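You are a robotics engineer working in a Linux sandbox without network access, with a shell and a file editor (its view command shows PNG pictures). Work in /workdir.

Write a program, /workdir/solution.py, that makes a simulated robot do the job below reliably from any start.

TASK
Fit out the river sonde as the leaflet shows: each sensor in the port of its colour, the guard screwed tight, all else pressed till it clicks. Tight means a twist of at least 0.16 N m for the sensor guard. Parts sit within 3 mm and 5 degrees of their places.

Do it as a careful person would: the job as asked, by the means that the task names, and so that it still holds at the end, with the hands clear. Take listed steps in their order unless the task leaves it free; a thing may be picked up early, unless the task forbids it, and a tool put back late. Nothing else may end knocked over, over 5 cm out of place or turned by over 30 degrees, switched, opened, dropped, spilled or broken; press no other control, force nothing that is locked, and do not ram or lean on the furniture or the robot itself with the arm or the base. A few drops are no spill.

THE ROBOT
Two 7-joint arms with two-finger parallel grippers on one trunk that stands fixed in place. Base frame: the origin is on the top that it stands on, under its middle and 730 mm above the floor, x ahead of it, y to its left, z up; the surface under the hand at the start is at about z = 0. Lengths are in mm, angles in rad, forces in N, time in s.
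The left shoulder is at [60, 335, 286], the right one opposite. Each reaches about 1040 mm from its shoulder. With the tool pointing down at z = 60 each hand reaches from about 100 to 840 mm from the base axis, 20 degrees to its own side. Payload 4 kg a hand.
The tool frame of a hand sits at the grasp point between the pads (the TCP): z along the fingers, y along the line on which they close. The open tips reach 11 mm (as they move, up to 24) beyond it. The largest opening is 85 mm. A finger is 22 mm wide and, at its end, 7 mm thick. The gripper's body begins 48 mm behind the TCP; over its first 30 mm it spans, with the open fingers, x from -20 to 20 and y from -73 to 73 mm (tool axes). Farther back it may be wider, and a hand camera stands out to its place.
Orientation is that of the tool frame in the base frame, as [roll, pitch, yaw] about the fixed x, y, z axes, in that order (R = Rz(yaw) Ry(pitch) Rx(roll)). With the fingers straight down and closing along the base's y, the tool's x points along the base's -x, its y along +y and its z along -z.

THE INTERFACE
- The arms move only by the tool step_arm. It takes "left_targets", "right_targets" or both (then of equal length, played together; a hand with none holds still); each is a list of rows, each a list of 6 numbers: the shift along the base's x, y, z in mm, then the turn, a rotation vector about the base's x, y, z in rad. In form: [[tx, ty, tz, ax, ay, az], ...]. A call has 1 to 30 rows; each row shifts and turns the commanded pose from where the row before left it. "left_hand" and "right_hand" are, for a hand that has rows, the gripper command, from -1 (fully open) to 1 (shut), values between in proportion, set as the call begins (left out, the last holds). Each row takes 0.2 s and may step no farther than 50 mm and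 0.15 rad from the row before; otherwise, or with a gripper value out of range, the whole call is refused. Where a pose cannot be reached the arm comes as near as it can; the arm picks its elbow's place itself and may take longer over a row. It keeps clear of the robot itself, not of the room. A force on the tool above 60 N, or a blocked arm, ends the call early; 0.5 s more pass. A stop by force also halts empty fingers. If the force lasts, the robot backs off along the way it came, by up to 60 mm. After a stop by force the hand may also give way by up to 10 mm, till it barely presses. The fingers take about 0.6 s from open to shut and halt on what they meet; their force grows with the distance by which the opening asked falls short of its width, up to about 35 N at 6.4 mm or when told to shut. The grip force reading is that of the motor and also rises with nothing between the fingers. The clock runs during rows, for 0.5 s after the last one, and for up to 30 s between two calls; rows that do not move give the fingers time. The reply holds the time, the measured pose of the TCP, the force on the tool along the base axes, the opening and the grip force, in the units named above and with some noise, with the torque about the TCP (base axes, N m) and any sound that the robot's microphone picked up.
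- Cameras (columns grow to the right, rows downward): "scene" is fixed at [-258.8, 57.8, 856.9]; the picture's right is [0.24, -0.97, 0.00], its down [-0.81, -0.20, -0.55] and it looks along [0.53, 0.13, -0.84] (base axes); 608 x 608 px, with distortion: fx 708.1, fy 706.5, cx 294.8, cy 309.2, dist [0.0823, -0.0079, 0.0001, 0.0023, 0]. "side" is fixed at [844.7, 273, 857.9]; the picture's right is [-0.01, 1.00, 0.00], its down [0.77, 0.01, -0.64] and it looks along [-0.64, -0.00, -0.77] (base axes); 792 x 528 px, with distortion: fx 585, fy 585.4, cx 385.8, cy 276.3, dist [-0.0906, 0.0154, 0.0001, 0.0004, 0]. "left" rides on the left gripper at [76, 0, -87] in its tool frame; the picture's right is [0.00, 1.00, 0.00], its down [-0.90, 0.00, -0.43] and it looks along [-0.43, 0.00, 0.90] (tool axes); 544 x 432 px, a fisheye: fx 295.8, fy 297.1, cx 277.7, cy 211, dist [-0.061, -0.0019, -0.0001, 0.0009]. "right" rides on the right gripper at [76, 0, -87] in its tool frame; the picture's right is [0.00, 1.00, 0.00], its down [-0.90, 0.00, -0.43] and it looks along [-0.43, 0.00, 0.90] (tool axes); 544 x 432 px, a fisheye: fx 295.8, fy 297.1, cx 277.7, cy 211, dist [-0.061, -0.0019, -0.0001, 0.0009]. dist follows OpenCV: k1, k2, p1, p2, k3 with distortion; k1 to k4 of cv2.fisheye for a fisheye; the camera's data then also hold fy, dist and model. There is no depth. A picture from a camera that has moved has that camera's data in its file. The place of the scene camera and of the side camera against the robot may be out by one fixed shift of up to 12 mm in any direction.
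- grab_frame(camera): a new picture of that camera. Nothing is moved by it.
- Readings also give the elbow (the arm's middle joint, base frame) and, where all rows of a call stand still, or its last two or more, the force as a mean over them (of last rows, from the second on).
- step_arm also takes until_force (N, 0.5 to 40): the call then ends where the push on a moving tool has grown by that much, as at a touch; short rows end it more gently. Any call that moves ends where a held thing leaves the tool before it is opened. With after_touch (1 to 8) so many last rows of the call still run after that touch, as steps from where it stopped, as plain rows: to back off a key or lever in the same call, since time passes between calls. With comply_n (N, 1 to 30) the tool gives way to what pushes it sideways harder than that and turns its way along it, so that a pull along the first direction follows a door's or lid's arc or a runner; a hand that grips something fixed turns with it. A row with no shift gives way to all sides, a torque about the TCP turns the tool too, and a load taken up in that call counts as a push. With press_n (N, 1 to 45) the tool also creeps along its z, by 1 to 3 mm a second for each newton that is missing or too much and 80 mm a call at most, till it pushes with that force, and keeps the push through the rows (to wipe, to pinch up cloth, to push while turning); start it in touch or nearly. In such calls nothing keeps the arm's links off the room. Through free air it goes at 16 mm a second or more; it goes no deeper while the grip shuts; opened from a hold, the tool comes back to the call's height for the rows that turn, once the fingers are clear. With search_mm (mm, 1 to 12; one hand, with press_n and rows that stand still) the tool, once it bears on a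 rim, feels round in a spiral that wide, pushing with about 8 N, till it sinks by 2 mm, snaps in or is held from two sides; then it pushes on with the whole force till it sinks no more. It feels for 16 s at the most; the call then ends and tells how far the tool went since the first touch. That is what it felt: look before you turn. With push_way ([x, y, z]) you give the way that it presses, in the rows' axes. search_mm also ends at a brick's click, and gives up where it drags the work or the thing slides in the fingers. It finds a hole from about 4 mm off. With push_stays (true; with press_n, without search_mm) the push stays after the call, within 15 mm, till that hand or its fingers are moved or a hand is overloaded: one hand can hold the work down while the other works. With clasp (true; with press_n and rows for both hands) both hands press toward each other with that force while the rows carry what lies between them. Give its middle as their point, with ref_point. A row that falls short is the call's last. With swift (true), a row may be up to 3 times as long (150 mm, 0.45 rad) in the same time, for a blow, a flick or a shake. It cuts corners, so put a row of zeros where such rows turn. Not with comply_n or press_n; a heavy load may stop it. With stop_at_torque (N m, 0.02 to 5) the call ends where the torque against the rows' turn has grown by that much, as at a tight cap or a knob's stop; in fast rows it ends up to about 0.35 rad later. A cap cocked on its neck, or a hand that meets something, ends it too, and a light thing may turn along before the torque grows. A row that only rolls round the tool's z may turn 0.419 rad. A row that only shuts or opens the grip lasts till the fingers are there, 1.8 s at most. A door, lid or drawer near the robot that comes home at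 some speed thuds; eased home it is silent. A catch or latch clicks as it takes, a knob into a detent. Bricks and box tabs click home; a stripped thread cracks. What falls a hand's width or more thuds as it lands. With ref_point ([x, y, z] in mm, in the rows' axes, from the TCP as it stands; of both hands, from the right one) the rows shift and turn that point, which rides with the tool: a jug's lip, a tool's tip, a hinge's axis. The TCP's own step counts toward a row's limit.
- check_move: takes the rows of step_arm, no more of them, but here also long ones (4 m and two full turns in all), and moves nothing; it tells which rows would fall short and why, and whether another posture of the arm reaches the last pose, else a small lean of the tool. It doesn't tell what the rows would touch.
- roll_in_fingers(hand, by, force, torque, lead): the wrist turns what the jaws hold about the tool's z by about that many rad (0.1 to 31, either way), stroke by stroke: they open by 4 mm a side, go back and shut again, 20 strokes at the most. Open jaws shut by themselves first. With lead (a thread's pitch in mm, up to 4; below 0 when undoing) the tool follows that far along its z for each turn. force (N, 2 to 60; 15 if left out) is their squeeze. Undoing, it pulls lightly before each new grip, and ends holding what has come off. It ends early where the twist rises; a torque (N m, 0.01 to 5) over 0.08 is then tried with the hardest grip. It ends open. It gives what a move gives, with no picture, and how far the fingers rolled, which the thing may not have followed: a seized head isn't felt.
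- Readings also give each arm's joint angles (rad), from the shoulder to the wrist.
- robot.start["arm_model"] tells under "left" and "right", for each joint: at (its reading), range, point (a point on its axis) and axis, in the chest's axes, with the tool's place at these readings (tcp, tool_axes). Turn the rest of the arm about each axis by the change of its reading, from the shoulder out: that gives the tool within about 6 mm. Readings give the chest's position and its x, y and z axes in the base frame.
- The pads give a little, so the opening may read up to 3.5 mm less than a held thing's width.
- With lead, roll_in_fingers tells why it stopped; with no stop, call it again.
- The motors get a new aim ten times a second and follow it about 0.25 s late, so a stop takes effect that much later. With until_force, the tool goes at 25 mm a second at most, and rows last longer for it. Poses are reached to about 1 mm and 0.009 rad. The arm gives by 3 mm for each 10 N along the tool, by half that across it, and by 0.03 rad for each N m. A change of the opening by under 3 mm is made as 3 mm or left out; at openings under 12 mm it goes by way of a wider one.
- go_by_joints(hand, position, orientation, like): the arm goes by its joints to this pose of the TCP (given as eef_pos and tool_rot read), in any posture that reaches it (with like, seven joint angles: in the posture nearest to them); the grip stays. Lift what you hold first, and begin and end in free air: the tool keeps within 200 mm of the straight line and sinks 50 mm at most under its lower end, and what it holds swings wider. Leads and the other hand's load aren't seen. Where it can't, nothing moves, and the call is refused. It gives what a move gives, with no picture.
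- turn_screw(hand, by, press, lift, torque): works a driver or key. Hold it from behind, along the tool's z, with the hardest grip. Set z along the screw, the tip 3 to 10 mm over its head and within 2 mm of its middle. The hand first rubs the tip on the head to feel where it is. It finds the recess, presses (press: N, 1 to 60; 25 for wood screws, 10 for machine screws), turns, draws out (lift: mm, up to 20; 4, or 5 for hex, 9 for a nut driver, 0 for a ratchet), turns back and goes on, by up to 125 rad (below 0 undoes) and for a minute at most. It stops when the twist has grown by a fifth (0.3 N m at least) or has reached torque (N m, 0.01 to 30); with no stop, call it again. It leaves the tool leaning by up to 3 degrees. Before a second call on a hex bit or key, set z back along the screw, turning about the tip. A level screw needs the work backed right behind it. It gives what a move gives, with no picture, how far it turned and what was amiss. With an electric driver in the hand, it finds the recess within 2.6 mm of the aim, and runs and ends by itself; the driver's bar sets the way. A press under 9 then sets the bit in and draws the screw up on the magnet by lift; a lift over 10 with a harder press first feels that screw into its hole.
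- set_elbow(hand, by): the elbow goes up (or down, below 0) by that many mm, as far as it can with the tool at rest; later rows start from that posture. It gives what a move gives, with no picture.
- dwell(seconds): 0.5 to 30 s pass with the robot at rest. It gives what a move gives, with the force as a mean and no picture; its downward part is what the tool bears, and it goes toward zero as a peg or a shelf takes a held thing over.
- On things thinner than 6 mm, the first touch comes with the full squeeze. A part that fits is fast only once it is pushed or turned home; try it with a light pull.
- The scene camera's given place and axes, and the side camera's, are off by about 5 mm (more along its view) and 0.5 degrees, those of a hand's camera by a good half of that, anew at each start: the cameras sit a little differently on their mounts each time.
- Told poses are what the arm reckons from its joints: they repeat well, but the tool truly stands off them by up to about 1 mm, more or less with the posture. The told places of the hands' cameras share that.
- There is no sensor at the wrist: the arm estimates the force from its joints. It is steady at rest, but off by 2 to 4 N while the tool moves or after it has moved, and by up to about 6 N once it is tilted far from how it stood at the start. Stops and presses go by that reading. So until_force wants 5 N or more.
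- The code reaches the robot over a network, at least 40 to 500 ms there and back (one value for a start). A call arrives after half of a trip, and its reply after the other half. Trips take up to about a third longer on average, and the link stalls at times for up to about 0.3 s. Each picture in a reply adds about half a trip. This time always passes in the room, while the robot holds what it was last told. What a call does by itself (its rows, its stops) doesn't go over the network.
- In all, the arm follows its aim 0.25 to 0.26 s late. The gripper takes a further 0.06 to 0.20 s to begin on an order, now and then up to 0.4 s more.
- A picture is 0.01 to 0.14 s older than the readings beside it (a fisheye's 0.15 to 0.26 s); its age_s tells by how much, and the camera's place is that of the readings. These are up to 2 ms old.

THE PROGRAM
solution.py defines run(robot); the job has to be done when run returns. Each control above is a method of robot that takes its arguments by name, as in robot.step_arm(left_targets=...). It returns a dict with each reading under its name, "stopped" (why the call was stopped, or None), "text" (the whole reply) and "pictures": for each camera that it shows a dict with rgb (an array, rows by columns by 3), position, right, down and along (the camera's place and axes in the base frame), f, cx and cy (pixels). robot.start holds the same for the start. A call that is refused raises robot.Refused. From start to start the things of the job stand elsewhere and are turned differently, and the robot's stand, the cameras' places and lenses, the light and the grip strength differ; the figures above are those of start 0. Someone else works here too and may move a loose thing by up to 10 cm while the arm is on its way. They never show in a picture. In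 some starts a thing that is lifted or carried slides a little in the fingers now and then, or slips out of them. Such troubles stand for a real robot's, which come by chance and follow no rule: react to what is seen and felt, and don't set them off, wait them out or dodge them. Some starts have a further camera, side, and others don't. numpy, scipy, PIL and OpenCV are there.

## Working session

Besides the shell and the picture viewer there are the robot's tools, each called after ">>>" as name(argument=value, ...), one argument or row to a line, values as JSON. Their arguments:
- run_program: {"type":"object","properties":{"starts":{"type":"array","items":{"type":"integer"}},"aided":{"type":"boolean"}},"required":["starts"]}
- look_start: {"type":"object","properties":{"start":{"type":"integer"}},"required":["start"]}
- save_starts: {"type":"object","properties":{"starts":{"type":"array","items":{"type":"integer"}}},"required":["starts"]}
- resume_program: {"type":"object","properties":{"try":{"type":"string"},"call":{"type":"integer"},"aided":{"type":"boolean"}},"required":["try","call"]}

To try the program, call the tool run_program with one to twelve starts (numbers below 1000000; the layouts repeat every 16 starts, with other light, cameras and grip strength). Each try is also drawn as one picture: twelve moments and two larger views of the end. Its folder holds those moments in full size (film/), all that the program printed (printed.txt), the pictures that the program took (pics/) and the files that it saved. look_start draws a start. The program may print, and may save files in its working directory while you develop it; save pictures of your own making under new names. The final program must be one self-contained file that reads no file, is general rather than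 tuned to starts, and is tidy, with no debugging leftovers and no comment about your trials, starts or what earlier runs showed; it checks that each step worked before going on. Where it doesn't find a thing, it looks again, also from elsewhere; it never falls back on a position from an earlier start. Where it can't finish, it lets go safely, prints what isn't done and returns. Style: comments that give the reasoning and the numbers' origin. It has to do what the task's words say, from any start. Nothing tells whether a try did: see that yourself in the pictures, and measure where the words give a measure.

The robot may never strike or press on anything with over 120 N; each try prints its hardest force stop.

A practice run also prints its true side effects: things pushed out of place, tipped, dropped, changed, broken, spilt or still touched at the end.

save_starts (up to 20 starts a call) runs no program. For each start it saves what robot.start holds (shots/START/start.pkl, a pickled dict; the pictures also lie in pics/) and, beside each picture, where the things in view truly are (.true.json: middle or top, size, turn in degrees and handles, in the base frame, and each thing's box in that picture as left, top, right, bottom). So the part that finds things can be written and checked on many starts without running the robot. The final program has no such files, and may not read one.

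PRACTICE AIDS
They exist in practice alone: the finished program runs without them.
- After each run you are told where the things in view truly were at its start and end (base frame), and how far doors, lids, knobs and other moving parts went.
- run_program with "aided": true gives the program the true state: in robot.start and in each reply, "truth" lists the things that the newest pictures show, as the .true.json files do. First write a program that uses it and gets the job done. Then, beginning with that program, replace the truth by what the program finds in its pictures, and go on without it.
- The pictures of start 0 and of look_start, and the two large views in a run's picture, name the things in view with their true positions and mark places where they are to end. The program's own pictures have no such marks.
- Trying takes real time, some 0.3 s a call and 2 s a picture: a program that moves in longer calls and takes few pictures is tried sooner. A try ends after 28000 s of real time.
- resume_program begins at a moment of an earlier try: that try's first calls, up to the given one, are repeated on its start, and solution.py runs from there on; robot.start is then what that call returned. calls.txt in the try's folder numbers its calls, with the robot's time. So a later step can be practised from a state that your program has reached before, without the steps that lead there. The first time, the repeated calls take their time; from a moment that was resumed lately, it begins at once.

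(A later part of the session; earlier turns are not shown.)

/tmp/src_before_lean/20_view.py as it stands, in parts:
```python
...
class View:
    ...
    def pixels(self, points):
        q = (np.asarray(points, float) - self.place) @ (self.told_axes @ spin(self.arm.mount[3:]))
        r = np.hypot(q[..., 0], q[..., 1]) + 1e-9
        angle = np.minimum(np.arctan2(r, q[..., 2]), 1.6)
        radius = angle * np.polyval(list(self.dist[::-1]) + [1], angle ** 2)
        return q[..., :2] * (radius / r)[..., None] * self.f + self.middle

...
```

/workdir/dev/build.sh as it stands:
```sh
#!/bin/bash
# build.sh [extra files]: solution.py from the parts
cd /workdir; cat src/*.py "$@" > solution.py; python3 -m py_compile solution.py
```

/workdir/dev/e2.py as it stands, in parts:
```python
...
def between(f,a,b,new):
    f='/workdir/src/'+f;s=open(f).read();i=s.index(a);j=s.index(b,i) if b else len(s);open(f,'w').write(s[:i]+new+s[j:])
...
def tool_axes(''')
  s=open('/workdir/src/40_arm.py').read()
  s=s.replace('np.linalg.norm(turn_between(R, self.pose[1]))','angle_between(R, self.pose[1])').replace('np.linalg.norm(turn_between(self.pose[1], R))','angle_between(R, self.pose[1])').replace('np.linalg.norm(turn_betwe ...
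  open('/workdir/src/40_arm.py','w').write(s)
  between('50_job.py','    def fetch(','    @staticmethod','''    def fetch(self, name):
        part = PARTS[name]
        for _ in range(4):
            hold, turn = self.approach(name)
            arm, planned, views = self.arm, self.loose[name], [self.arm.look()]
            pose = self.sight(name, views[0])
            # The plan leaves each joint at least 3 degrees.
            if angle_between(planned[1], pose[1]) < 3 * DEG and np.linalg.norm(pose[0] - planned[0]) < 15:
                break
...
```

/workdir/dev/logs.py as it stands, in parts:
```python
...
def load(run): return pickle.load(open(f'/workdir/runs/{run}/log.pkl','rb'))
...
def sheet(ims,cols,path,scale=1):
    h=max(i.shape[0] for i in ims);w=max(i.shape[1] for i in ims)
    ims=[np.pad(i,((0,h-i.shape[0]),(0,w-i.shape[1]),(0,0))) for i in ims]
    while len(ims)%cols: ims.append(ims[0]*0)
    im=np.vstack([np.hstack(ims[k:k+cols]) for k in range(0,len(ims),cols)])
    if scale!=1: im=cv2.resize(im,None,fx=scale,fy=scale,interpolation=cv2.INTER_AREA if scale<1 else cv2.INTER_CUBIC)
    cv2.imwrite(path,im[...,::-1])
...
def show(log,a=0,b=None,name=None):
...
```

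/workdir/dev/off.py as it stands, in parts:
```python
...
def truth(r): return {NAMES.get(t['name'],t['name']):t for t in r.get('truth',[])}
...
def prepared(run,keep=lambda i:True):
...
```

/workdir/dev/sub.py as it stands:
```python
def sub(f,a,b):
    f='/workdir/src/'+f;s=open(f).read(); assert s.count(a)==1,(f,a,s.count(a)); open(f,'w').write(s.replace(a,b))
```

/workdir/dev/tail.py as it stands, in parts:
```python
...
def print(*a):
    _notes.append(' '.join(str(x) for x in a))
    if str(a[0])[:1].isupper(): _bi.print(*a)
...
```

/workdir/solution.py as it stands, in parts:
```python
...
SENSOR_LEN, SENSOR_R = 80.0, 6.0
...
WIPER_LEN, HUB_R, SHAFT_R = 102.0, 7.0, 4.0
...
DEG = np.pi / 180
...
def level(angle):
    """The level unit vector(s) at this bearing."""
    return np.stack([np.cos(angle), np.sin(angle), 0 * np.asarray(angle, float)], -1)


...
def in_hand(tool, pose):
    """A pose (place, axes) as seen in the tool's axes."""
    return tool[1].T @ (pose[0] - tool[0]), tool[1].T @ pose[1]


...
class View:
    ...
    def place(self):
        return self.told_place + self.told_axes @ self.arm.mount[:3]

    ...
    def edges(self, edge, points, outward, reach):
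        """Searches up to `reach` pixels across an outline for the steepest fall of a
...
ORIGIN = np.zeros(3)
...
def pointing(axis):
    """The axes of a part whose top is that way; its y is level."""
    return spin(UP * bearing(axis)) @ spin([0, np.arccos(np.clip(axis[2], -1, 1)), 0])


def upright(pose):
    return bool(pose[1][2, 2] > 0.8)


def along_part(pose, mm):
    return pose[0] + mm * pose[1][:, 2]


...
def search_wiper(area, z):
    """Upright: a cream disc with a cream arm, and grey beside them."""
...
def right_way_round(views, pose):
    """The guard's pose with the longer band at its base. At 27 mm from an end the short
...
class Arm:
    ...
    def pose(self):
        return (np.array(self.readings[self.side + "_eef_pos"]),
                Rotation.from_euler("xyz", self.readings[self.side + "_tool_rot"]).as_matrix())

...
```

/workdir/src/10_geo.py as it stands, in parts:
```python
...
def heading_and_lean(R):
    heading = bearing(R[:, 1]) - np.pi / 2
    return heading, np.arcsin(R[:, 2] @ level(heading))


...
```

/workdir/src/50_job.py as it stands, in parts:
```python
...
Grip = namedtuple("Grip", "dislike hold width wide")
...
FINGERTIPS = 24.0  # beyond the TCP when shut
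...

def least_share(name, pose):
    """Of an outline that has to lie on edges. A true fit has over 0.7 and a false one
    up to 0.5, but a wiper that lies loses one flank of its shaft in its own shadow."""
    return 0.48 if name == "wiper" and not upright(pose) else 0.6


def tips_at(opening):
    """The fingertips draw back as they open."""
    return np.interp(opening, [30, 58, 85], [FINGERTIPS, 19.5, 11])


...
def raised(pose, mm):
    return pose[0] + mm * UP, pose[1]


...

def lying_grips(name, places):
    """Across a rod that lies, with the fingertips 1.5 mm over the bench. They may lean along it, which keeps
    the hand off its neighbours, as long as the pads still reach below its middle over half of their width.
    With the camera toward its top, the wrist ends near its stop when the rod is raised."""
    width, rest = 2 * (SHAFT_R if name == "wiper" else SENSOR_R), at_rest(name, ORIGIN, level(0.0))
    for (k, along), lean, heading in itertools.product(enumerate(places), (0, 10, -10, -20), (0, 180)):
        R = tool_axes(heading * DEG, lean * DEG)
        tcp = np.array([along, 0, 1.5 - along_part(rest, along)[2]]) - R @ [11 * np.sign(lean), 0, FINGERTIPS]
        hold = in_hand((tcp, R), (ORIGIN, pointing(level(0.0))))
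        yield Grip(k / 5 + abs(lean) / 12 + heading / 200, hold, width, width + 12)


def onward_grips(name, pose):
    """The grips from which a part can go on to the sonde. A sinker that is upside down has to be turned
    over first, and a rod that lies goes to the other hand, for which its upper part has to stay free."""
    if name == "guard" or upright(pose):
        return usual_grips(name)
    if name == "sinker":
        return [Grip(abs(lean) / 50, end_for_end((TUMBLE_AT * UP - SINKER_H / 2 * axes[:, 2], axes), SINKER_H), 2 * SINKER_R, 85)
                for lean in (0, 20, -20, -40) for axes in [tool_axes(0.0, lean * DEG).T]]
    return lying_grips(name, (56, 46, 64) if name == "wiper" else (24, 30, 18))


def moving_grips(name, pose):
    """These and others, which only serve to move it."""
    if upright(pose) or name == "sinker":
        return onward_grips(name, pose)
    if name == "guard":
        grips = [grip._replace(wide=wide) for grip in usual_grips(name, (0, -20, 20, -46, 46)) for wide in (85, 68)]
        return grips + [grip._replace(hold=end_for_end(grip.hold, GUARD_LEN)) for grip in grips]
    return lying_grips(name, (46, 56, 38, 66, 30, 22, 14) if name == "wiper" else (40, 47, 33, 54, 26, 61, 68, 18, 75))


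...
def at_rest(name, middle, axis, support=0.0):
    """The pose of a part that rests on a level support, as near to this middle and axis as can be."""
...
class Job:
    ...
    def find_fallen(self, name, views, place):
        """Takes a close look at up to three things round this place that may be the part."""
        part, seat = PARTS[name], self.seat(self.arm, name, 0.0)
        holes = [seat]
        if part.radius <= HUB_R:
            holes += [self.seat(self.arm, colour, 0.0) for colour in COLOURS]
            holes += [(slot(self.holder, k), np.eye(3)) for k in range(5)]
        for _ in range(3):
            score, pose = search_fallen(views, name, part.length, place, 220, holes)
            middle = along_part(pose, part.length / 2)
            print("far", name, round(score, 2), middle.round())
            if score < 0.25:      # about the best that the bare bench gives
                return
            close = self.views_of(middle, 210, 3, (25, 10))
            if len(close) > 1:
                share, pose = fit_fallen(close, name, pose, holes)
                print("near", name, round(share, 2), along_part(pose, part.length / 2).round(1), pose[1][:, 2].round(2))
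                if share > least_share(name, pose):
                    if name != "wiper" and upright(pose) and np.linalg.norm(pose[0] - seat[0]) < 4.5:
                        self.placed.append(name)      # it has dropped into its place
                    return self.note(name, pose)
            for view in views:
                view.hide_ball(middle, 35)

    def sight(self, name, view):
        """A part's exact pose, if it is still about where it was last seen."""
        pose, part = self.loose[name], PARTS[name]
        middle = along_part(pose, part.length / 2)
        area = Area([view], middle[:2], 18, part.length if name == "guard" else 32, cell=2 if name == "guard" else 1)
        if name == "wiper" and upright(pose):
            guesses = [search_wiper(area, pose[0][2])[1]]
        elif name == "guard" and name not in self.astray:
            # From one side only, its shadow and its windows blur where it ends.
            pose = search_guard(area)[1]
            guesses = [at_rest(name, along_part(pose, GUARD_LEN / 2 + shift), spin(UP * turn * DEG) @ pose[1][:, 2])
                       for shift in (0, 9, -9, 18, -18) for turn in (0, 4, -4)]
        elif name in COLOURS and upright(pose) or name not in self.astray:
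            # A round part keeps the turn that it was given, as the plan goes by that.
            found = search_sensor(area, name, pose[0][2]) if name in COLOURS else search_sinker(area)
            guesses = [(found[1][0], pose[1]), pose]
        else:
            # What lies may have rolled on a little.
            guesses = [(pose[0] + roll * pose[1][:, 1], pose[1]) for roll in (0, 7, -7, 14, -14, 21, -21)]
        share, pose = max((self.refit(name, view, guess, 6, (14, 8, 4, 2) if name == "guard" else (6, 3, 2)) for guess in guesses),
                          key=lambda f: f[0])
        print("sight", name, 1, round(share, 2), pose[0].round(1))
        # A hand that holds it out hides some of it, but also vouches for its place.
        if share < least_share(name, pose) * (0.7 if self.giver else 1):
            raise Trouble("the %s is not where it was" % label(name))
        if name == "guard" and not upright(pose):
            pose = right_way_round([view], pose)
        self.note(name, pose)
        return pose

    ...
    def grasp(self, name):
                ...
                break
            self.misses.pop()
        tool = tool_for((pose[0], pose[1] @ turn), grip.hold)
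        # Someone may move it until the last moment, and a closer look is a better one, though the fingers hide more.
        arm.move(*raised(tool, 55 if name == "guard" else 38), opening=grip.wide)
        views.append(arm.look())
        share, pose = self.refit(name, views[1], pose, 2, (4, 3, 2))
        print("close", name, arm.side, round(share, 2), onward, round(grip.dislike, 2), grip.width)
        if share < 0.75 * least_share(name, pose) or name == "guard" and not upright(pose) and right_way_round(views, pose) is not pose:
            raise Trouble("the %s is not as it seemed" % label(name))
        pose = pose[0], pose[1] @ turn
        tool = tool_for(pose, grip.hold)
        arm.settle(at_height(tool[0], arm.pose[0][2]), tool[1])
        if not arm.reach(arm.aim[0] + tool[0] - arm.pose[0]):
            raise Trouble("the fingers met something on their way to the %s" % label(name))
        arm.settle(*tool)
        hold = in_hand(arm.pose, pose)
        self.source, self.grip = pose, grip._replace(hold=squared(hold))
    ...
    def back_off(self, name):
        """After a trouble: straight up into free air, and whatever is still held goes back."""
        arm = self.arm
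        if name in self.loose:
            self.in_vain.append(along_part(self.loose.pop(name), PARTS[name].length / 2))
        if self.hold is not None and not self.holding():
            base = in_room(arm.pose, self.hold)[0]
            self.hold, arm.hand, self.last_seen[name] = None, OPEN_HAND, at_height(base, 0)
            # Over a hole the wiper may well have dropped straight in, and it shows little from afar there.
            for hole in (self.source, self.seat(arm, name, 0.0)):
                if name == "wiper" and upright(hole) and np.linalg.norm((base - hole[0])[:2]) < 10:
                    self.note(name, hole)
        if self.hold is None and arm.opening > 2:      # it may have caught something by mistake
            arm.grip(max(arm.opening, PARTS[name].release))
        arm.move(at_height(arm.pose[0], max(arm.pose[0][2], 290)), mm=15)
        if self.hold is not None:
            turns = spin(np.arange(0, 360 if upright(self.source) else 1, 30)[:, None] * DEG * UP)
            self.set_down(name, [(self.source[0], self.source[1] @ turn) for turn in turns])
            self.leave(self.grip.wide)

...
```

```bash
cd /workdir/dev; export OMP_NUM_THREADS=1; python3 - <<'EOF'
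from logs import *
L=load('031_start14'); show(L,227,256,'conduct')
P={i:r['pictures'][k['camera']]['rgb'] for i,(n,k,r) in enumerate(L) if n=='grab_frame' and 'pictures' in r}
sheet([P[i] for i in (414,420,424,460,466,510)],3,'/workdir/dev/o.png')
EOF
```

```text
227 look right
228 r (8, [0.3, -0.0, -37.8]) {'until_force': 8.0} -> (460.6, [338.6, 237.8, 25.7], 'F', [-1.3, -1.1, 2.2], 'w', 24.0)   [([354.0, 235.0, 6.0], -102.0, 90)]
229 r (2, [-0.3, 0.3, -0.2])  -> (461.8, [338.2, 238.6, 25.8], 'F', [-2.7, -0.7, 2.3], 'w', 24.0)   [([354.0, 235.0, 6.0], -102.0, 90)]
230 r (2, [0.1, -0.3, -0.2])  -> (462.9, [338.1, 237.9, 25.5], 'F', [-0.8, -1.0, 3.1], 'w', 24.0)   [([354.0, 235.0, 6.0], -102.0, 90)]
231 r (3, [0.0, 0.0, 0.0]) {'right_hand': 1.0} -> (464.5, [338.0, 238.0, 25.4], 'F', [-0.7, -0.9, 3.4], 'w', 12.0)   [([354.0, 235.0, 6.0], -102.0, 90)]
232 r (8, [0.0, 0.0, 120.0])  -> (466.7, [338.3, 238.0, 145.5], 'F', [-1.6, -0.4, 1.2], 'w', 12.0)   [([355.0, 235.0, 126.0], -102.0, 90)]
234 r (30, [-102.1, -131.0, 7.1])  -> (473.7, [237.0, 106.9, 152.8], 'F', [-1.6, -0.7, -1.0], 'w', 12.0)   [([226.0, 92.0, 136.0], -174.0, 97)]
235 r (30, [-5.6, -9.8, 102.3])  -> (480.3, [230.9, 97.1, 255.4], 'F', [-1.8, -0.9, -0.4], 'w', 12.0)   [([207.0, 102.0, 261.0], 87.0, 50)]
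236 r (25, [122.9, -26.5, 69.2])  -> (485.9, [353.3, 70.6, 324.5], 'F', [-1.4, -1.5, -0.2], 'w', 12.0)   [([350.0, 89.0, 341.0], 28.0, 0)]
238 l (23, [34.4, -229.0, -347.4]) {'left_hand': -1.0} -> (488.0, [316.9, 326.7, 803.5], 'F', [-0.7, -1.2, 1.2], 'w', 85.2)  stopped in row 1 (right hand): the held thing left the tool; the comma [([355.0, 146.0, 6.0], 1.0, 90)]
239 l (3, [0.0, 0.0, 0.0]) {'left_hand': -1.0} -> (489.2, [316.9, 326.7, 803.3], 'F', [-0.6, -1.3, 1.2], 'w', 85.2)   [([355.0, 146.0, 6.0], 1.0, 90)]
240 l (2, [0.0, 0.0, 80.0])  -> (490.5, [316.8, 326.8, 832.1], 'F', [-0.8, -3.8, -0.3], 'w', 85.2)   [([355.0, 146.0, 6.0], 1.0, 90)]
242 l (2, [-2.9, 1.9, -25.5])  -> (491.9, [313.7, 328.7, 806.1], 'F', [2.2, -3.0, 0.7], 'w', 85.2)   [([355.0, 146.0, 6.0], 1.0, 90)]
243 r (1, [-0.0, -0.5, 0.7])  -> (492.7, [353.5, 70.2, 325.8], 'F', [-0.2, -1.0, -0.2], 'w', 0.0)   [([355.0, 146.0, 6.0], 1.0, 90)]
245 r (22, [-0.5, 19.3, -39.8]) {'right_hand': -1.0} -> (498.0, [353.1, 89.4, 286.0], 'F', [-0.5, -0.1, 1.2], 'w', 84.8)   [([355.0, 146.0, 6.0], 1.0, 90)]
246 r (1, [0.0, 0.0, 0.0])  -> (498.8, [352.9, 89.3, 286.2], 'F', [-0.5, 0.0, 1.3], 'w', 84.8)   [([355.0, 146.0, 6.0], 1.0, 90)]
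247 look right
249 r (29, [-4.5, 2.6, 0.0]) {'right_hand': -1.0} -> (505.6, [347.5, 91.8, 285.0], 'F', [-2.3, -0.7, 1.0], 'w', 84.8)   [([355.0, 146.0, 6.0], 1.0, 90)]
250 r (1, [0.0, 0.0, 0.0])  -> (506.4, [347.4, 91.8, 285.2], 'F', [-2.3, -0.6, 1.0], 'w', 84.8)   [([355.0, 146.0, 6.0], 1.0, 90)]
251 look right
253 r (25, [-57.2, -51.8, -10.5]) {'right_hand': -1.0} -> (512.4, [290.0, 39.5, 274.9], 'F', [1.3, 0.0, 1.6], 'w', 84.8)   [([355.0, 146.0, 6.0], 1.0, 90)]
254 r (1, [0.0, 0.0, 0.0])  -> (513.3, [289.9, 39.7, 274.8], 'F', [1.3, 0.1, 1.6], 'w', 84.8)   [([355.0, 146.0, 6.0], 1.0, 90)]
255 look right
```

View /workdir/dev/o.png

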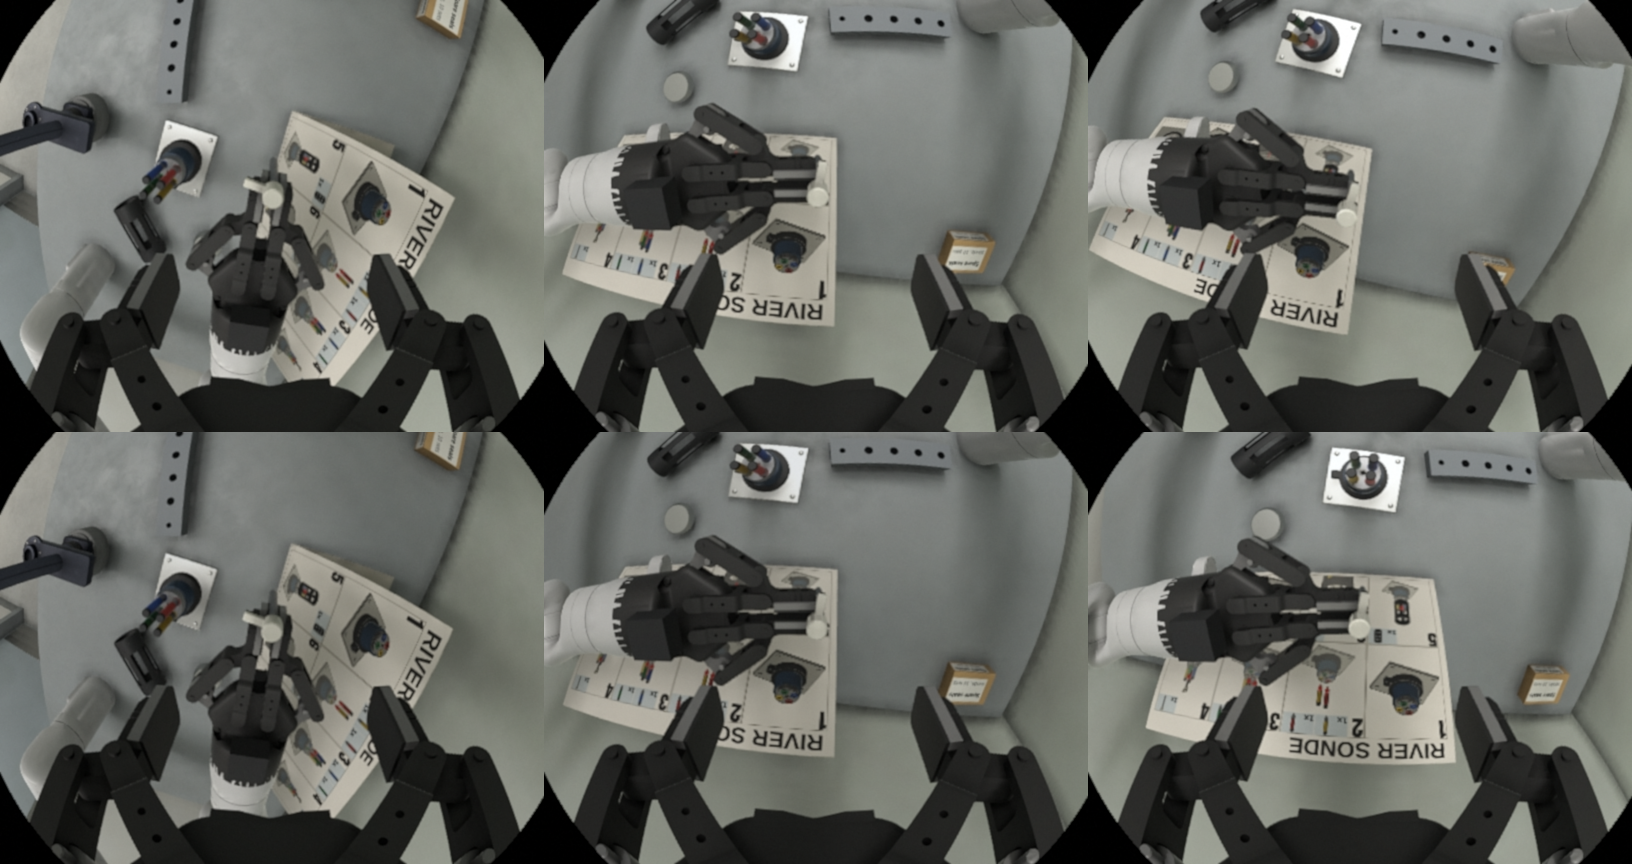

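```bash
cd /workdir/dev; cat > /tmp/ed.py <<'EOF'
import sys; sys.path.insert(0,'/workdir/dev')
from sub import sub
from e2 import between
F='50_job.py'
between(F,'def least_share(','def tips_at','')
sub(F,'''    def sight(self, name, view):''','''    def least_share(self, name):
        """Of an outline that has to lie on edges. A true fit has over 0.7 and a false one up to 0.5, but a
        fallen wiper is faint, and a hand that holds a part out hides some of it while it vouches for its place."""
        return 0.42 if self.giver else 0.48 if name == "wiper" and name in self.astray else 0.6

    def sight(self, name, view):''')
sub(F,"if share > least_share(name, pose):","if share > self.least_share(name):")
sub(F,'''        # A hand that holds it out hides some of it, but also vouches for its place.
        if share < least_share(name, pose) * (0.7 if self.giver else 1):''','''        if share < self.least_share(name):''')
sub(F,"guesses = [search_wiper(area, pose[0][2])[1]]","guesses = [search_wiper(area, pose[0][2])[1], pose]")
sub(F,'''        if share < 0.75 * least_share(name, pose) or name == "guard" and not upright(pose) and right_way_round(views, pose) is not pose:
''','''        reversed_guard = name == "guard" and not upright(pose) and right_way_round(views, pose) is not pose
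        if reversed_guard or share < (0.5 if name in self.astray else 0.75) * self.least_share(name):
''')
sub(F,"np.linalg.norm((base - hole[0])[:2]) < 10:","np.linalg.norm((base - hole[0])[:2]) < 30:")
between(F,'def lying_grips(','def onward_grips','''def lying_grips(name, pose, places):
    """Across a rod that lies, with the fingertips 1.5 mm over the bench, or up to 10 mm past its middle if it
    is propped up. They may lean along it, which keeps the hand off its neighbours, as long as the pads still reach
    below its middle over half of their width. With the camera toward its top, the wrist ends near its stop
    when the rod is raised."""
    width, rest = 2 * (SHAFT_R if name == "wiper" else SENSOR_R), at_rest(name, ORIGIN, level(0.0))
    for (k, along), lean, heading in itertools.product(enumerate(places), (0, 10, -10, -20), (0, 180)):
        R = tool_axes(heading * DEG, lean * DEG)
        least, most = along_part(rest, along)[2] - 1.5, min(along_part(pose, along)[2] - 3, 10)
        for depth, dislike in [(most, 0), (least, 0.3)] if most > least + 1 else [(least, 0)]:
            tcp = np.array([along, 0, -depth]) - R @ [11 * np.sign(lean), 0, FINGERTIPS]
            hold = in_hand((tcp, R), (ORIGIN, pointing(level(0.0))))
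            yield Grip(dislike + k / 5 + abs(lean) / 12 + heading / 200, hold, width, width + 12)


''')
sub(F,'return lying_grips(name, (56, 46, 64)','return lying_grips(name, pose, (56, 46, 64)')
sub(F,'return lying_grips(name, (46, 56, 38','return lying_grips(name, pose, (46, 56, 38')
EOF
python3 /tmp/ed.py; ./build.sh; grep -n "least_share" ../src/*.py *.py | cut -c1-150; python3 -m pyflakes ../solution.py; awk 'length>120' ../solution.py | wc -l
```

```text
../src/50_job.py:366:                if share > self.least_share(name):
../src/50_job.py:373:    def least_share(self, name):
../src/50_job.py:400:        if share < self.least_share(name):
../src/50_job.py:581:        if reversed_guard or share < (0.5 if name in self.astray else 0.75) * self.least_share(name):
23
python3.13: No module named pyflakes
```

```bash
cd /workdir/runs; grep -n wiper 025_start58/notes.txt; cat 025_start58/printed.txt | tail -5; ls 025_start58; for d in 025_start*; do echo $d $(grep -E "(hold|touch|push|press) wiper" $d/notes.txt | cut -d' ' -f2- | tr '\n' '|' | cut -c1-220); done
```

```text
27:197 sight wiper 0.65 1.0 [260.7 281.4   7. ]
28:200 close wiper right 0.85 True 0.0 14.0
29:213 hold wiper 0.64 [-0.1 -0.1 -0.4] [0.  0.  4.5]
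30:219 touch wiper 1.2 [0. 0.] False
31:220 push wiper 1.0 False
32:227 press wiper 0.3 True
The sonde is fitted out.
calls.txt
film
film.png
log.pkl
notes.txt
pics
printed.txt
solution.py
025_start52 hold wiper 0.78 [-0.1 -0. -1.5] [-0. 0. -2.6]|touch wiper 0.7 [0. 0.] False|push wiper 0.2 False|press wiper -0.3 True|
025_start53 hold wiper 0.74 [-0.1 0. -0.8] [ 0. -0. -2.7]|touch wiper 0.8 [0. 0.] False|push wiper 0.3 False|press wiper -0.1 True|
025_start54 hold wiper 0.79 [-0. -0. 0.1] [-0. 0. -0.4]|touch wiper 1.3 [0. 0.] False|push wiper 0.0 True|
025_start55 hold wiper 0.77 [-0. -0.1 -2.4] [-0. -0. -0.5]|touch wiper -1.8 [0. 0.] False|push wiper -2.4 False|press wiper 0.2 True|
025_start56 hold wiper 0.68 [ 0.1 -0.2 -1.7] [ 0. -0. -1.9]|touch wiper 2.1 [0. 0.] False|push wiper 1.6 False|
025_start57 hold wiper 0.86 [-0.2 0. -3.4] [-0. -0. -2.9]|touch wiper 0.2 [0. 0.] False|push wiper -0.6 True|
025_start58 hold wiper 0.64 [-0.1 -0.1 -0.4] [0. 0. 4.5]|touch wiper 1.2 [0. 0.] False|push wiper 1.0 False|press wiper 0.3 True|
025_start59 hold wiper 0.79 [-0.1 -0. 0.1] [ 0. -0.2 -3.4]|touch wiper 1.1 [0. 0.] False|push wiper 0.0 True|
025_start60 hold wiper 0.9 [ 0.2 -0.1 0.2] [-0. -0.1 0.7]|touch wiper 1.7 [0. 0.] False|push wiper 0.6 True|
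025_start61 hold wiper 0.79 [-0. 0.1 -0.7] [ 0. -0.1 -2.1]|touch wiper 1.1 [0. 0.] False|push wiper 0.6 False|press wiper 0.4 True|
025_start62 hold wiper 0.92 [-0.1 -0. 0.3] [ 0. -0.1 -3.7]|touch wiper 1.7 [0. 0.] False|push wiper 0.4 True|
025_start63 hold wiper 0.89 [-0.1 0.1 -1.1] [ 0. -0.1 -0.5]|touch wiper -0.1 [0. 0.] False|push wiper -0.3 False|press wiper 0.1 True|
```

```bash
cd /workdir/dev; export OMP_NUM_THREADS=1; cat off.py; python3 - <<'EOF'
from logs import *
L=load('025_start58'); show(L,195,232)
P={i:r['pictures'][k['camera']]['rgb'] for i,(n,k,r) in enumerate(L) if n=='grab_frame' and 'pictures' in r}
print(list(P))
sheet([P[i][130:330,170:390] for i in (197,200,213)],3,'/workdir/dev/o.png',2.6)
EOF
```

```text
import sys,numpy as np,time,types
sys.path[:0]=['/workdir','/workdir/dev']
import solution as S
from logs import *
from scipy.spatial.transform import Rotation as Rot
np.set_printoptions(precision=2,suppress=True,linewidth=170)
class A:
    def __init__(s,side): s.side=side; s.mount=np.zeros(6)
def views(log,arms=None,keep=lambda i:True):
    arms=arms or {k:A(k) for k in('left','right')}; out=[]
    st=log[0][2]
    for c,a in arms.items():
        if hasattr(a,'camera'): continue
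        t=st['pictures'][c];a.camera=S.in_hand((np.array(st[c+'_eef_pos']),Rot.from_euler('xyz',st[c+'_tool_rot']).as_matrix()),(t['position'],Rot.from_matrix(np.array([t[k] for k in ("right","down","along")]).T).as_matrix()))
    for i,c,p,rd in pics(log):
        if c not in arms or not keep(i): continue
        a=arms[c]; a.pose=(np.array(rd[c+'_eef_pos']),Rot.from_euler('xyz',rd[c+'_tool_rot']).as_matrix())
        v=S.View(p,a); v.i=i; v.rd=rd; v.raw=p['rgb']; v.truth=truth(log[i][2]); out.append(v)
    return out
NAMES={'optical sensor':'yellow','turbidity sensor':'red','pH sensor':'blue','conductivity sensor':'green','sensor wiper':'wiper','sensor guard':'guard','steel sinker':'sinker','sonde leaflet':'leaflet','sensor holder':'holder'}
def truth(r): return {NAMES.get(t['name'],t['name']):t for t in r.get('truth',[])}
def draw(v,outl,z=4,pad=25,gain=150):
    px=[v.pixels(o[2]) for o in outl if o[0] is v];al=np.vstack(px)
    lo=np.maximum(al.min(0).astype(int)-pad,0);hi=al.max(0).astype(int)+pad
    im=np.clip(v.rgb[lo[1]:hi[1],lo[0]:hi[0]]*gain,0,255).astype(np.uint8)
    if z is None: z=min(440/im.shape[0],300/im.shape[1])
    im=cv2.resize(im,None,fx=z,fy=z,interpolation=cv2.INTER_CUBIC)
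    for p in al: cv2.circle(im,tuple((((p-lo+.5)*z-.5)*4).round().astype(int).tolist()),4,(255,0,255),-1,cv2.LINE_AA,2)
    return im
def calibrated(run,c=None):
    "all views of a run with both cameras calibrated"
    V=views(load(run))
    m=S.search_sonde(S.Area(V[:10],(280,30),(130,200),20,cell=3))[1]
    for side in('left','right'):
        W=[v for v in V[:10] if v.arm.side==side];a=W[0].arm
        s=S.search_sonde(S.Area(W[1:],m[0][:2],15,25,cell=1))[1]
        S.calibrate(a,W[1:],s)
    return V
def episodes(V):
    "(name, views before the grip, view at the grip, views while held)"
    out=[]
    for k,v in enumerate(V):
        w=v.rd[v.arm.side+'_opening'];w0=V[k-1].rd[V[k-1].arm.side+'_opening']
        if k>11 and V[k-1].arm is v.arm and w<w0-10 and w<60 and v.tool[0][2]<V[k-1].tool[0][2]-20 and v.tool[0][2]<125 and (w<16 or w>50):
            held=[]
            for u in V[k+1:]:
                if u.arm is not v.arm or abs(u.rd[u.arm.side+'_opening']-w)>3.5: break
                held.append(u)
            T={**V[k-2].truth,**V[k-1].truth,**v.truth}
            name=min((n for n in T if n in S.PARTS),key=lambda n:np.linalg.norm(np.array(T[n]['centre'][:2])-v.tool[0][:2]))
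            out.append((name,V[k-2:k],v,held))
    return out
def prepared(run,keep=lambda i:True):
    "log, calibrated views, a job with the room"
    L=load(run);first=[i for i,(n,k,r) in enumerate(L) if n=='grab_frame'][:10];V=views(L,keep=lambda i:i in first or keep(i))
    m=S.search_sonde(S.Area(V[:2]))[1];J=S.Job.__new__(S.Job);J.room=S.Room();J.room.leaflet=S.search_leaflet(S.Area(V[:2],cell=4),m[1])[1]
    for side in('left','right'):
        W=[v for v in V[2:10] if v.arm.side==side];S.calibrate(W[0].arm,W,S.search_sonde(S.Area(W,m[0][:2],20,25,cell=1))[1])
    J.sonde=W[0].arm.sonde
    return L,V,J
195 r (1, [0.0, 0.0, 0.0]) {'right_hand': -1.0} -> (357.2, [258.9, 278.8, 195.5], 'F', [0.8, -0.6, 1.4], 'w', 84.9)   
196 r (1, [0.0, 0.0, 0.0])  -> (358.0, [258.9, 278.8, 195.5], 'F', [0.8, -0.6, 1.4], 'w', 84.9)   
197 look right
198 r (2, [3.4, 0.5, -42.0]) {'right_hand': 0.15} -> (359.3, [263.1, 280.0, 153.9], 'F', [-0.7, -3.1, 1.9], 'w', 36.3)   
199 r (1, [0.0, 0.0, 0.0])  -> (360.1, [262.9, 279.8, 153.6], 'F', [-0.9, -2.9, 1.7], 'w', 36.3)   
200 look right
201 r (2, [0.7, 0.4, 0.0])  -> (361.3, [262.8, 279.9, 153.7], 'F', [-0.4, -3.0, 2.0], 'w', 36.3)   
202 r (2, [0.5, 0.2, -0.1])  -> (362.3, [263.5, 280.6, 153.5], 'F', [-0.7, -3.1, 0.8], 'w', 36.3)   
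203 r (2, [0.0, -0.2, 0.0])  -> (363.2, [263.5, 280.7, 153.5], 'F', [-1.6, -2.6, 0.7], 'w', 36.3)   
204 r (8, [0.1, -0.5, -37.5]) {'until_force': 8.0} -> (365.4, [263.8, 279.6, 115.4], 'F', [-0.8, 0.9, 1.6], 'w', 36.3)   
205 r (2, [-0.2, 0.6, 0.6])  -> (366.4, [263.6, 279.3, 116.8], 'F', [-0.3, 0.7, 0.0], 'w', 36.3)   
206 r (2, [-0.0, 0.5, -0.5])  -> (367.4, [263.4, 281.1, 115.5], 'F', [0.6, 0.3, 1.3], 'w', 36.3)   
207 r (2, [0.1, -0.4, 0.2])  -> (368.3, [263.3, 279.9, 116.4], 'F', [0.3, -0.3, 1.3], 'w', 36.3)   
208 r (3, [0.0, 0.0, 0.0]) {'right_hand': 1.0} -> (369.9, [263.1, 280.1, 116.4], 'F', [0.4, -0.3, 1.3], 'w', 13.6)   
209 r (8, [0.0, 0.0, 120.0])  -> (372.1, [263.7, 280.2, 235.8], 'F', [-0.8, -0.8, 0.3], 'w', 13.6)   
211 r (19, [5.9, -150.7, 52.6])  -> (376.6, [269.7, 128.8, 288.8], 'F', [-0.6, -1.2, 2.8], 'w', 13.6)   
212 r (1, [0.0, 0.0, 0.0])  -> (377.4, [269.7, 129.0, 289.0], 'F', [-0.6, -1.2, 2.8], 'w', 13.6)   
213 look right
214 r (3, [0.1, 0.9, 0.8])  -> (379.6, [270.0, 130.2, 289.3], 'F', [-1.4, -1.6, 0.0], 'w', 13.6)   
215 r (2, [-0.1, -0.2, 0.3])  -> (380.6, [270.0, 130.1, 289.3], 'F', [-1.5, -1.5, 0.0], 'w', 13.6)   
216 r (2, [-0.1, -0.1, 0.2])  -> (381.6, [269.3, 129.6, 289.9], 'F', [-1.8, -0.7, -0.4], 'w', 13.6)   
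217 r (19, [0.0, 0.0, -90.1]) {'until_force': 8.0} -> (385.9, [269.5, 129.5, 200.4], 'F', [0.5, -1.5, 2.4], 'w', 13.6)   
218 r (2, [0.3, 0.4, -0.6])  -> (386.9, [269.5, 129.9, 199.9], 'F', [0.1, -0.4, 2.5], 'w', 13.6)   
219 r (30, [0.0, 0.0, -29.1]) {'until_force': 5.5} -> (391.4, [269.4, 130.1, 184.0], 'F', [1.0, -2.0, 3.8], 'w', 13.6)  stopped in row 19 (right hand): the force on the tool changed by as mu 
220 r (10, [0.0, 0.0, -9.2]) {'until_force': 20} -> (394.0, [269.6, 130.8, 183.8], 'F', [0.4, -3.8, 18.9], 'w', 13.6)   
221 r (3, [0.0, 0.0, 0.0]) {'right_hand': 0.29} -> (396.0, [269.6, 130.7, 184.0], 'F', [1.6, -1.4, 2.3], 'w', 30.4)   
222 r (2, [-0.1, 0.0, 70.0])  -> (396.9, [269.8, 130.5, 245.7], 'F', [0.3, 0.2, -1.1], 'w', 30.4)   
224 r (10, [0.3, -0.6, 31.3]) {'right_hand': 1.0} -> (399.6, [269.7, 129.7, 276.1], 'F', [0.6, -1.0, 1.3], 'w', 0.0)   
225 r (14, [0.4, 0.2, -69.1]) {'until_force': 8.0} -> (403.0, [270.0, 129.2, 207.9], 'F', [0.9, -0.8, 0.1], 'w', 0.0)   
226 r (2, [0.1, 0.7, -0.9])  -> (404.0, [269.7, 129.8, 207.6], 'F', [0.9, -1.6, 0.4], 'w', 0.0)   
227 r (30, [0.0, 0.0, -30.0]) {'until_force': 36} -> (410.5, [269.9, 131.0, 199.3], 'F', [-0.6, -0.9, 0.5], 'w', 0.0) snap stopped in row 30 (right hand): the force on the tool changed by as mu 
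228 r (2, [0.0, 0.0, 60.0])  -> (411.5, [269.5, 129.8, 258.9], 'F', [-0.9, -0.8, -0.8], 'w', 0.0)   
230 r (27, [-63.9, -95.4, -146.3]) {'right_hand': -1.0} -> (418.2, [206.0, 34.8, 112.4], 'F', [-0.3, -0.8, 0.4], 'w', 85.2)   
231 r (1, [0.0, 0.0, 0.0])  -> (419.0, [206.1, 34.8, 112.6], 'F', [-0.1, -0.8, 0.3], 'w', 85.2)   
[6, 8, 14, 18, 23, 27, 34, 38, 42, 46, 50, 53, 64, 87, 90, 102, 122, 125, 139, 163, 166, 178, 197, 200, 213, 232, 236, 239, 253, 278, 287, 290, 301]
```

View /workdir/dev/o.png

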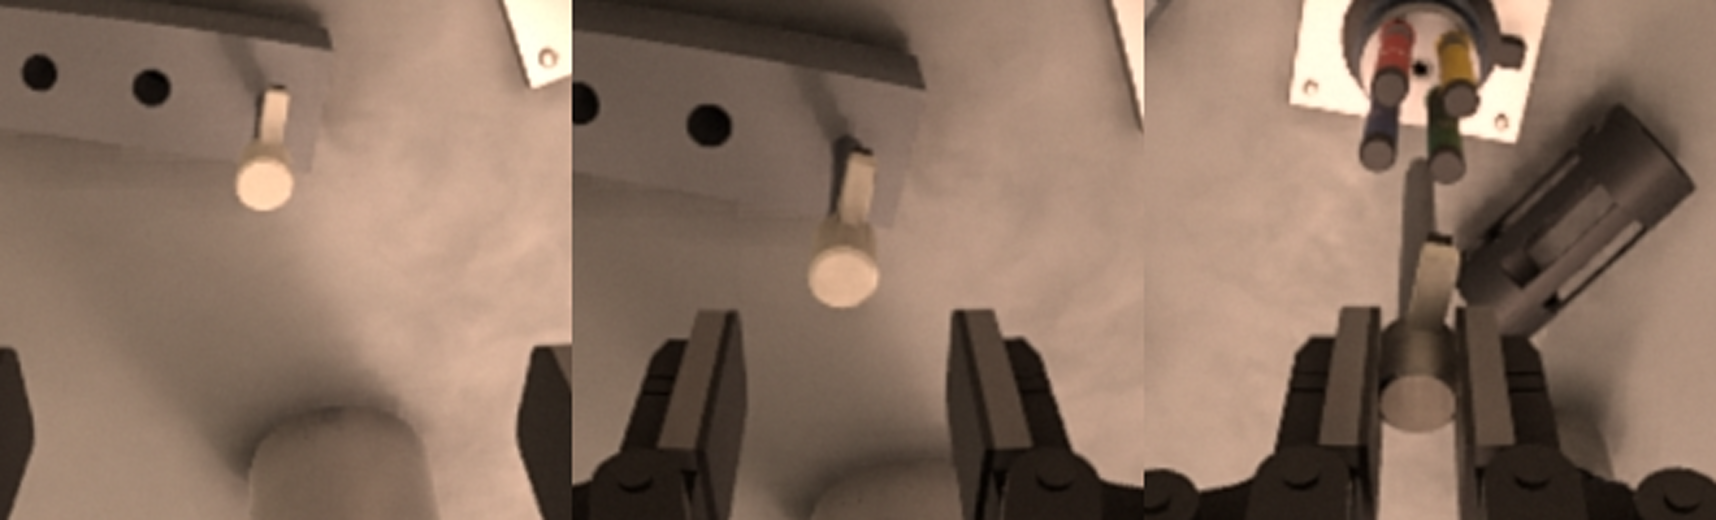

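```bash
cd /workdir/dev; export OMP_NUM_THREADS=1; python3 - <<'EOF'
from off import *
L,V,J=prepared('025_start58')
print('sonde',J.sonde[0],J.sonde[1]/S.DEG)
for i in (213,218,219,220,221,222,225,227):
    r=L[i][2]
    if 'right_tool_rot' in r:
        R=Rot.from_euler('xyz',r['right_tool_rot']).as_matrix();print(i,np.array(S.heading_and_lean(R))/S.DEG)
ims=[]
for v in V:
    if v.i>=232:
        p=v.pixels(np.array([270,130,165.]));print(v.i,p.round())
        if 40<p[0]<500 and 40<p[1]<390:
            u,w=p.astype(int);ims.append(cv2.resize(v.raw[w-40:w+40,u-40:u+40],None,fx=5,fy=5,interpolation=cv2.INTER_CUBIC))
sheet(ims,4,'/workdir/dev/o.png')
EOF
```

```text
sonde [270.1  129.9   83.79] 0.2043093444856405
218 [-178.28   -0.  ]
219 [-178.28    0.  ]
220 [-178.22   -0.11]
221 [-178.28    0.  ]
222 [-178.28    0.  ]
225 [-120.07   -0.11]
227 [-120.07   -0.4 ]
232 [ 38. 383.]
236 [-26. 272.]
239 [-60. 296.]
253 [273.  38.]
278 [276. 197.]
287 [656.  50.]
290 [663.  69.]
301 [279. 197.]
```

View /workdir/dev/o.png

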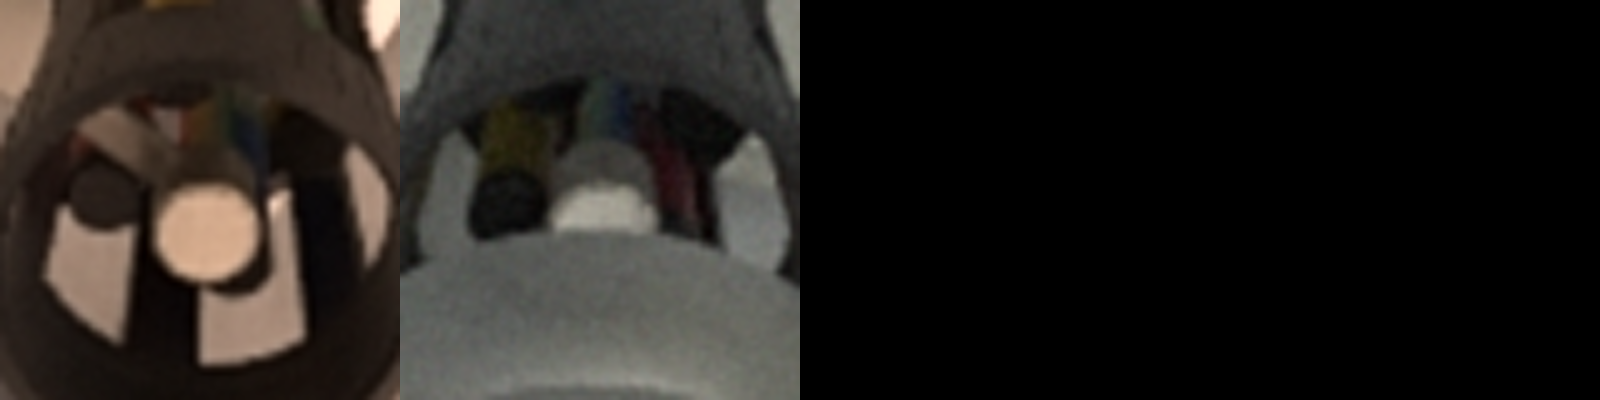

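```bash
cd /workdir/dev; export OMP_NUM_THREADS=1; ls ../runs | cut -c1-3 | uniq -c | tr '\n' ' '; cat > t34.py <<'EOF'
"true spin of the wiper in the hand, relative to the plan"
from off import *
import os
for run in sorted(os.listdir('/workdir/runs')):
    if not 18<=int(run[:3])<=31 or run[:3]=='025': continue
    f=f'/workdir/runs/{run}/log.pkl'
    if not os.path.exists(f) or os.path.getsize(f)>2.5e8: continue
    L=load(run);out=[];prev=None
    for i,(n,k,r) in enumerate(L):
        t=truth(r).get('wiper')
        if not t: continue
        if n=='grab_frame': continue
        for s in('left','right'):
            if s+'_eef_pos' not in r: continue
            p=np.array(r[s+'_eef_pos']);w=r[s+'_opening']
            if t['tilt']<6 and np.linalg.norm(p[:2]-t['centre'][:2])<15 and 52<p[2]-t['centre'][2]<64 and (s+'_targets') in k:
                R=Rot.from_euler('xyz',r[s+'_tool_rot']).as_matrix();h=S.heading_and_lean(R)[0]/S.DEG
                a=round((t['yaw']+90-h+180+180)%360-180)
                e=('o' if w>16 else '')+str(a)
                if e!=prev: out.append(e)
                prev=e
    last=[truth(r)['wiper'] for n,k,r in L if 'wiper' in truth(r)][-1:]
    print(run,' '.join(out),[(t['yaw'],t['centre'][2]) for t in last],flush=True)
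    del L
EOF
python3 t34.py
```

```text
      1 002       1 003       1 004       1 005       1 006       1 007       1 008       1 009       1 010      12 011       4 012       2 013      12 014      12 015       6 016      12 017       1 018       1 019       1 020       1 021       4 022       6 023       6 024      12 025       1 026       1 027       1 028       1 029       1 030       8 031 022_start30 o-12 -12 -11 -12 o-12 [(-91.0, 124.0)]
022_start35 o-10 -10 o-10 [(-90.0, 124.0)]
022_start48 o-11 -11 -10 o-9 [(-133.0, 124.0)]
022_start50 o-12 -12 -13 -12 -13 o-12 [(-90.0, 124.0)]
023_start0 o-10 -10 -9 -10 o-10 [(-135.0, 124.0)]
023_start1 o-11 -11 o-11 [(-89.0, 124.0)]
023_start2  [(-79.0, 58.0)]
023_start3  [(-64.0, 58.0)]
023_start4 o-11 o-12 o-11 -11 -12 -11 o-11 [(-90.0, 124.0)]
023_start5 o-10 -10 -11 o-11 [(-91.0, 124.0)]
024_start2  [(-69.0, 58.0)]
024_start3 o-9 -9 [(-60.0, 4.0)]
024_start7 o-12 -12 o-11 -11 -12 -11 o-11 [(-91.0, 124.0)]
024_start8  [(-167.0, 58.0)]
024_start9  [(-68.0, 58.0)]
026_start2  [(-69.0, 58.0)]
027_start8  [(-167.0, 58.0)]
028_start8  [(-172.0, 58.0)]
029_start8  [(-169.0, 58.0)]
030_start9  [(-69.0, 58.0)]
031_start1 o-10 -10 [(-57.0, 58.0)]
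031_start10 o-13 -13 o-7 -7 -8 -9 -8 o-10 [(-92.0, 124.0)]
031_start13 o-12 -12 -11 [(-89.0, 124.0)]
031_start14 o-10 -10 -11 o-9 o-8 -8 -9 -11 -10 -11 o-11 [(-91.0, 124.0)]
031_start15 o-10 -11 -10 o-11 -11 -10 -11 -10 -11 -10 -11 o-11 [(-91.0, 124.0)]
031_start3 o-9 -9 [(-65.0, 7.0)]
031_start4 o-11 -11 o-10 -10 -9 -10 o-10 [(-90.0, 124.0)]
031_start6 o-10 -11 o-9 -7 -8 -9 -8 -9 -8 -9 -8 -9 -8 -9 -8 -9 -8 -9 -8 -9 o-9 [(-136.0, 124.0)]
```

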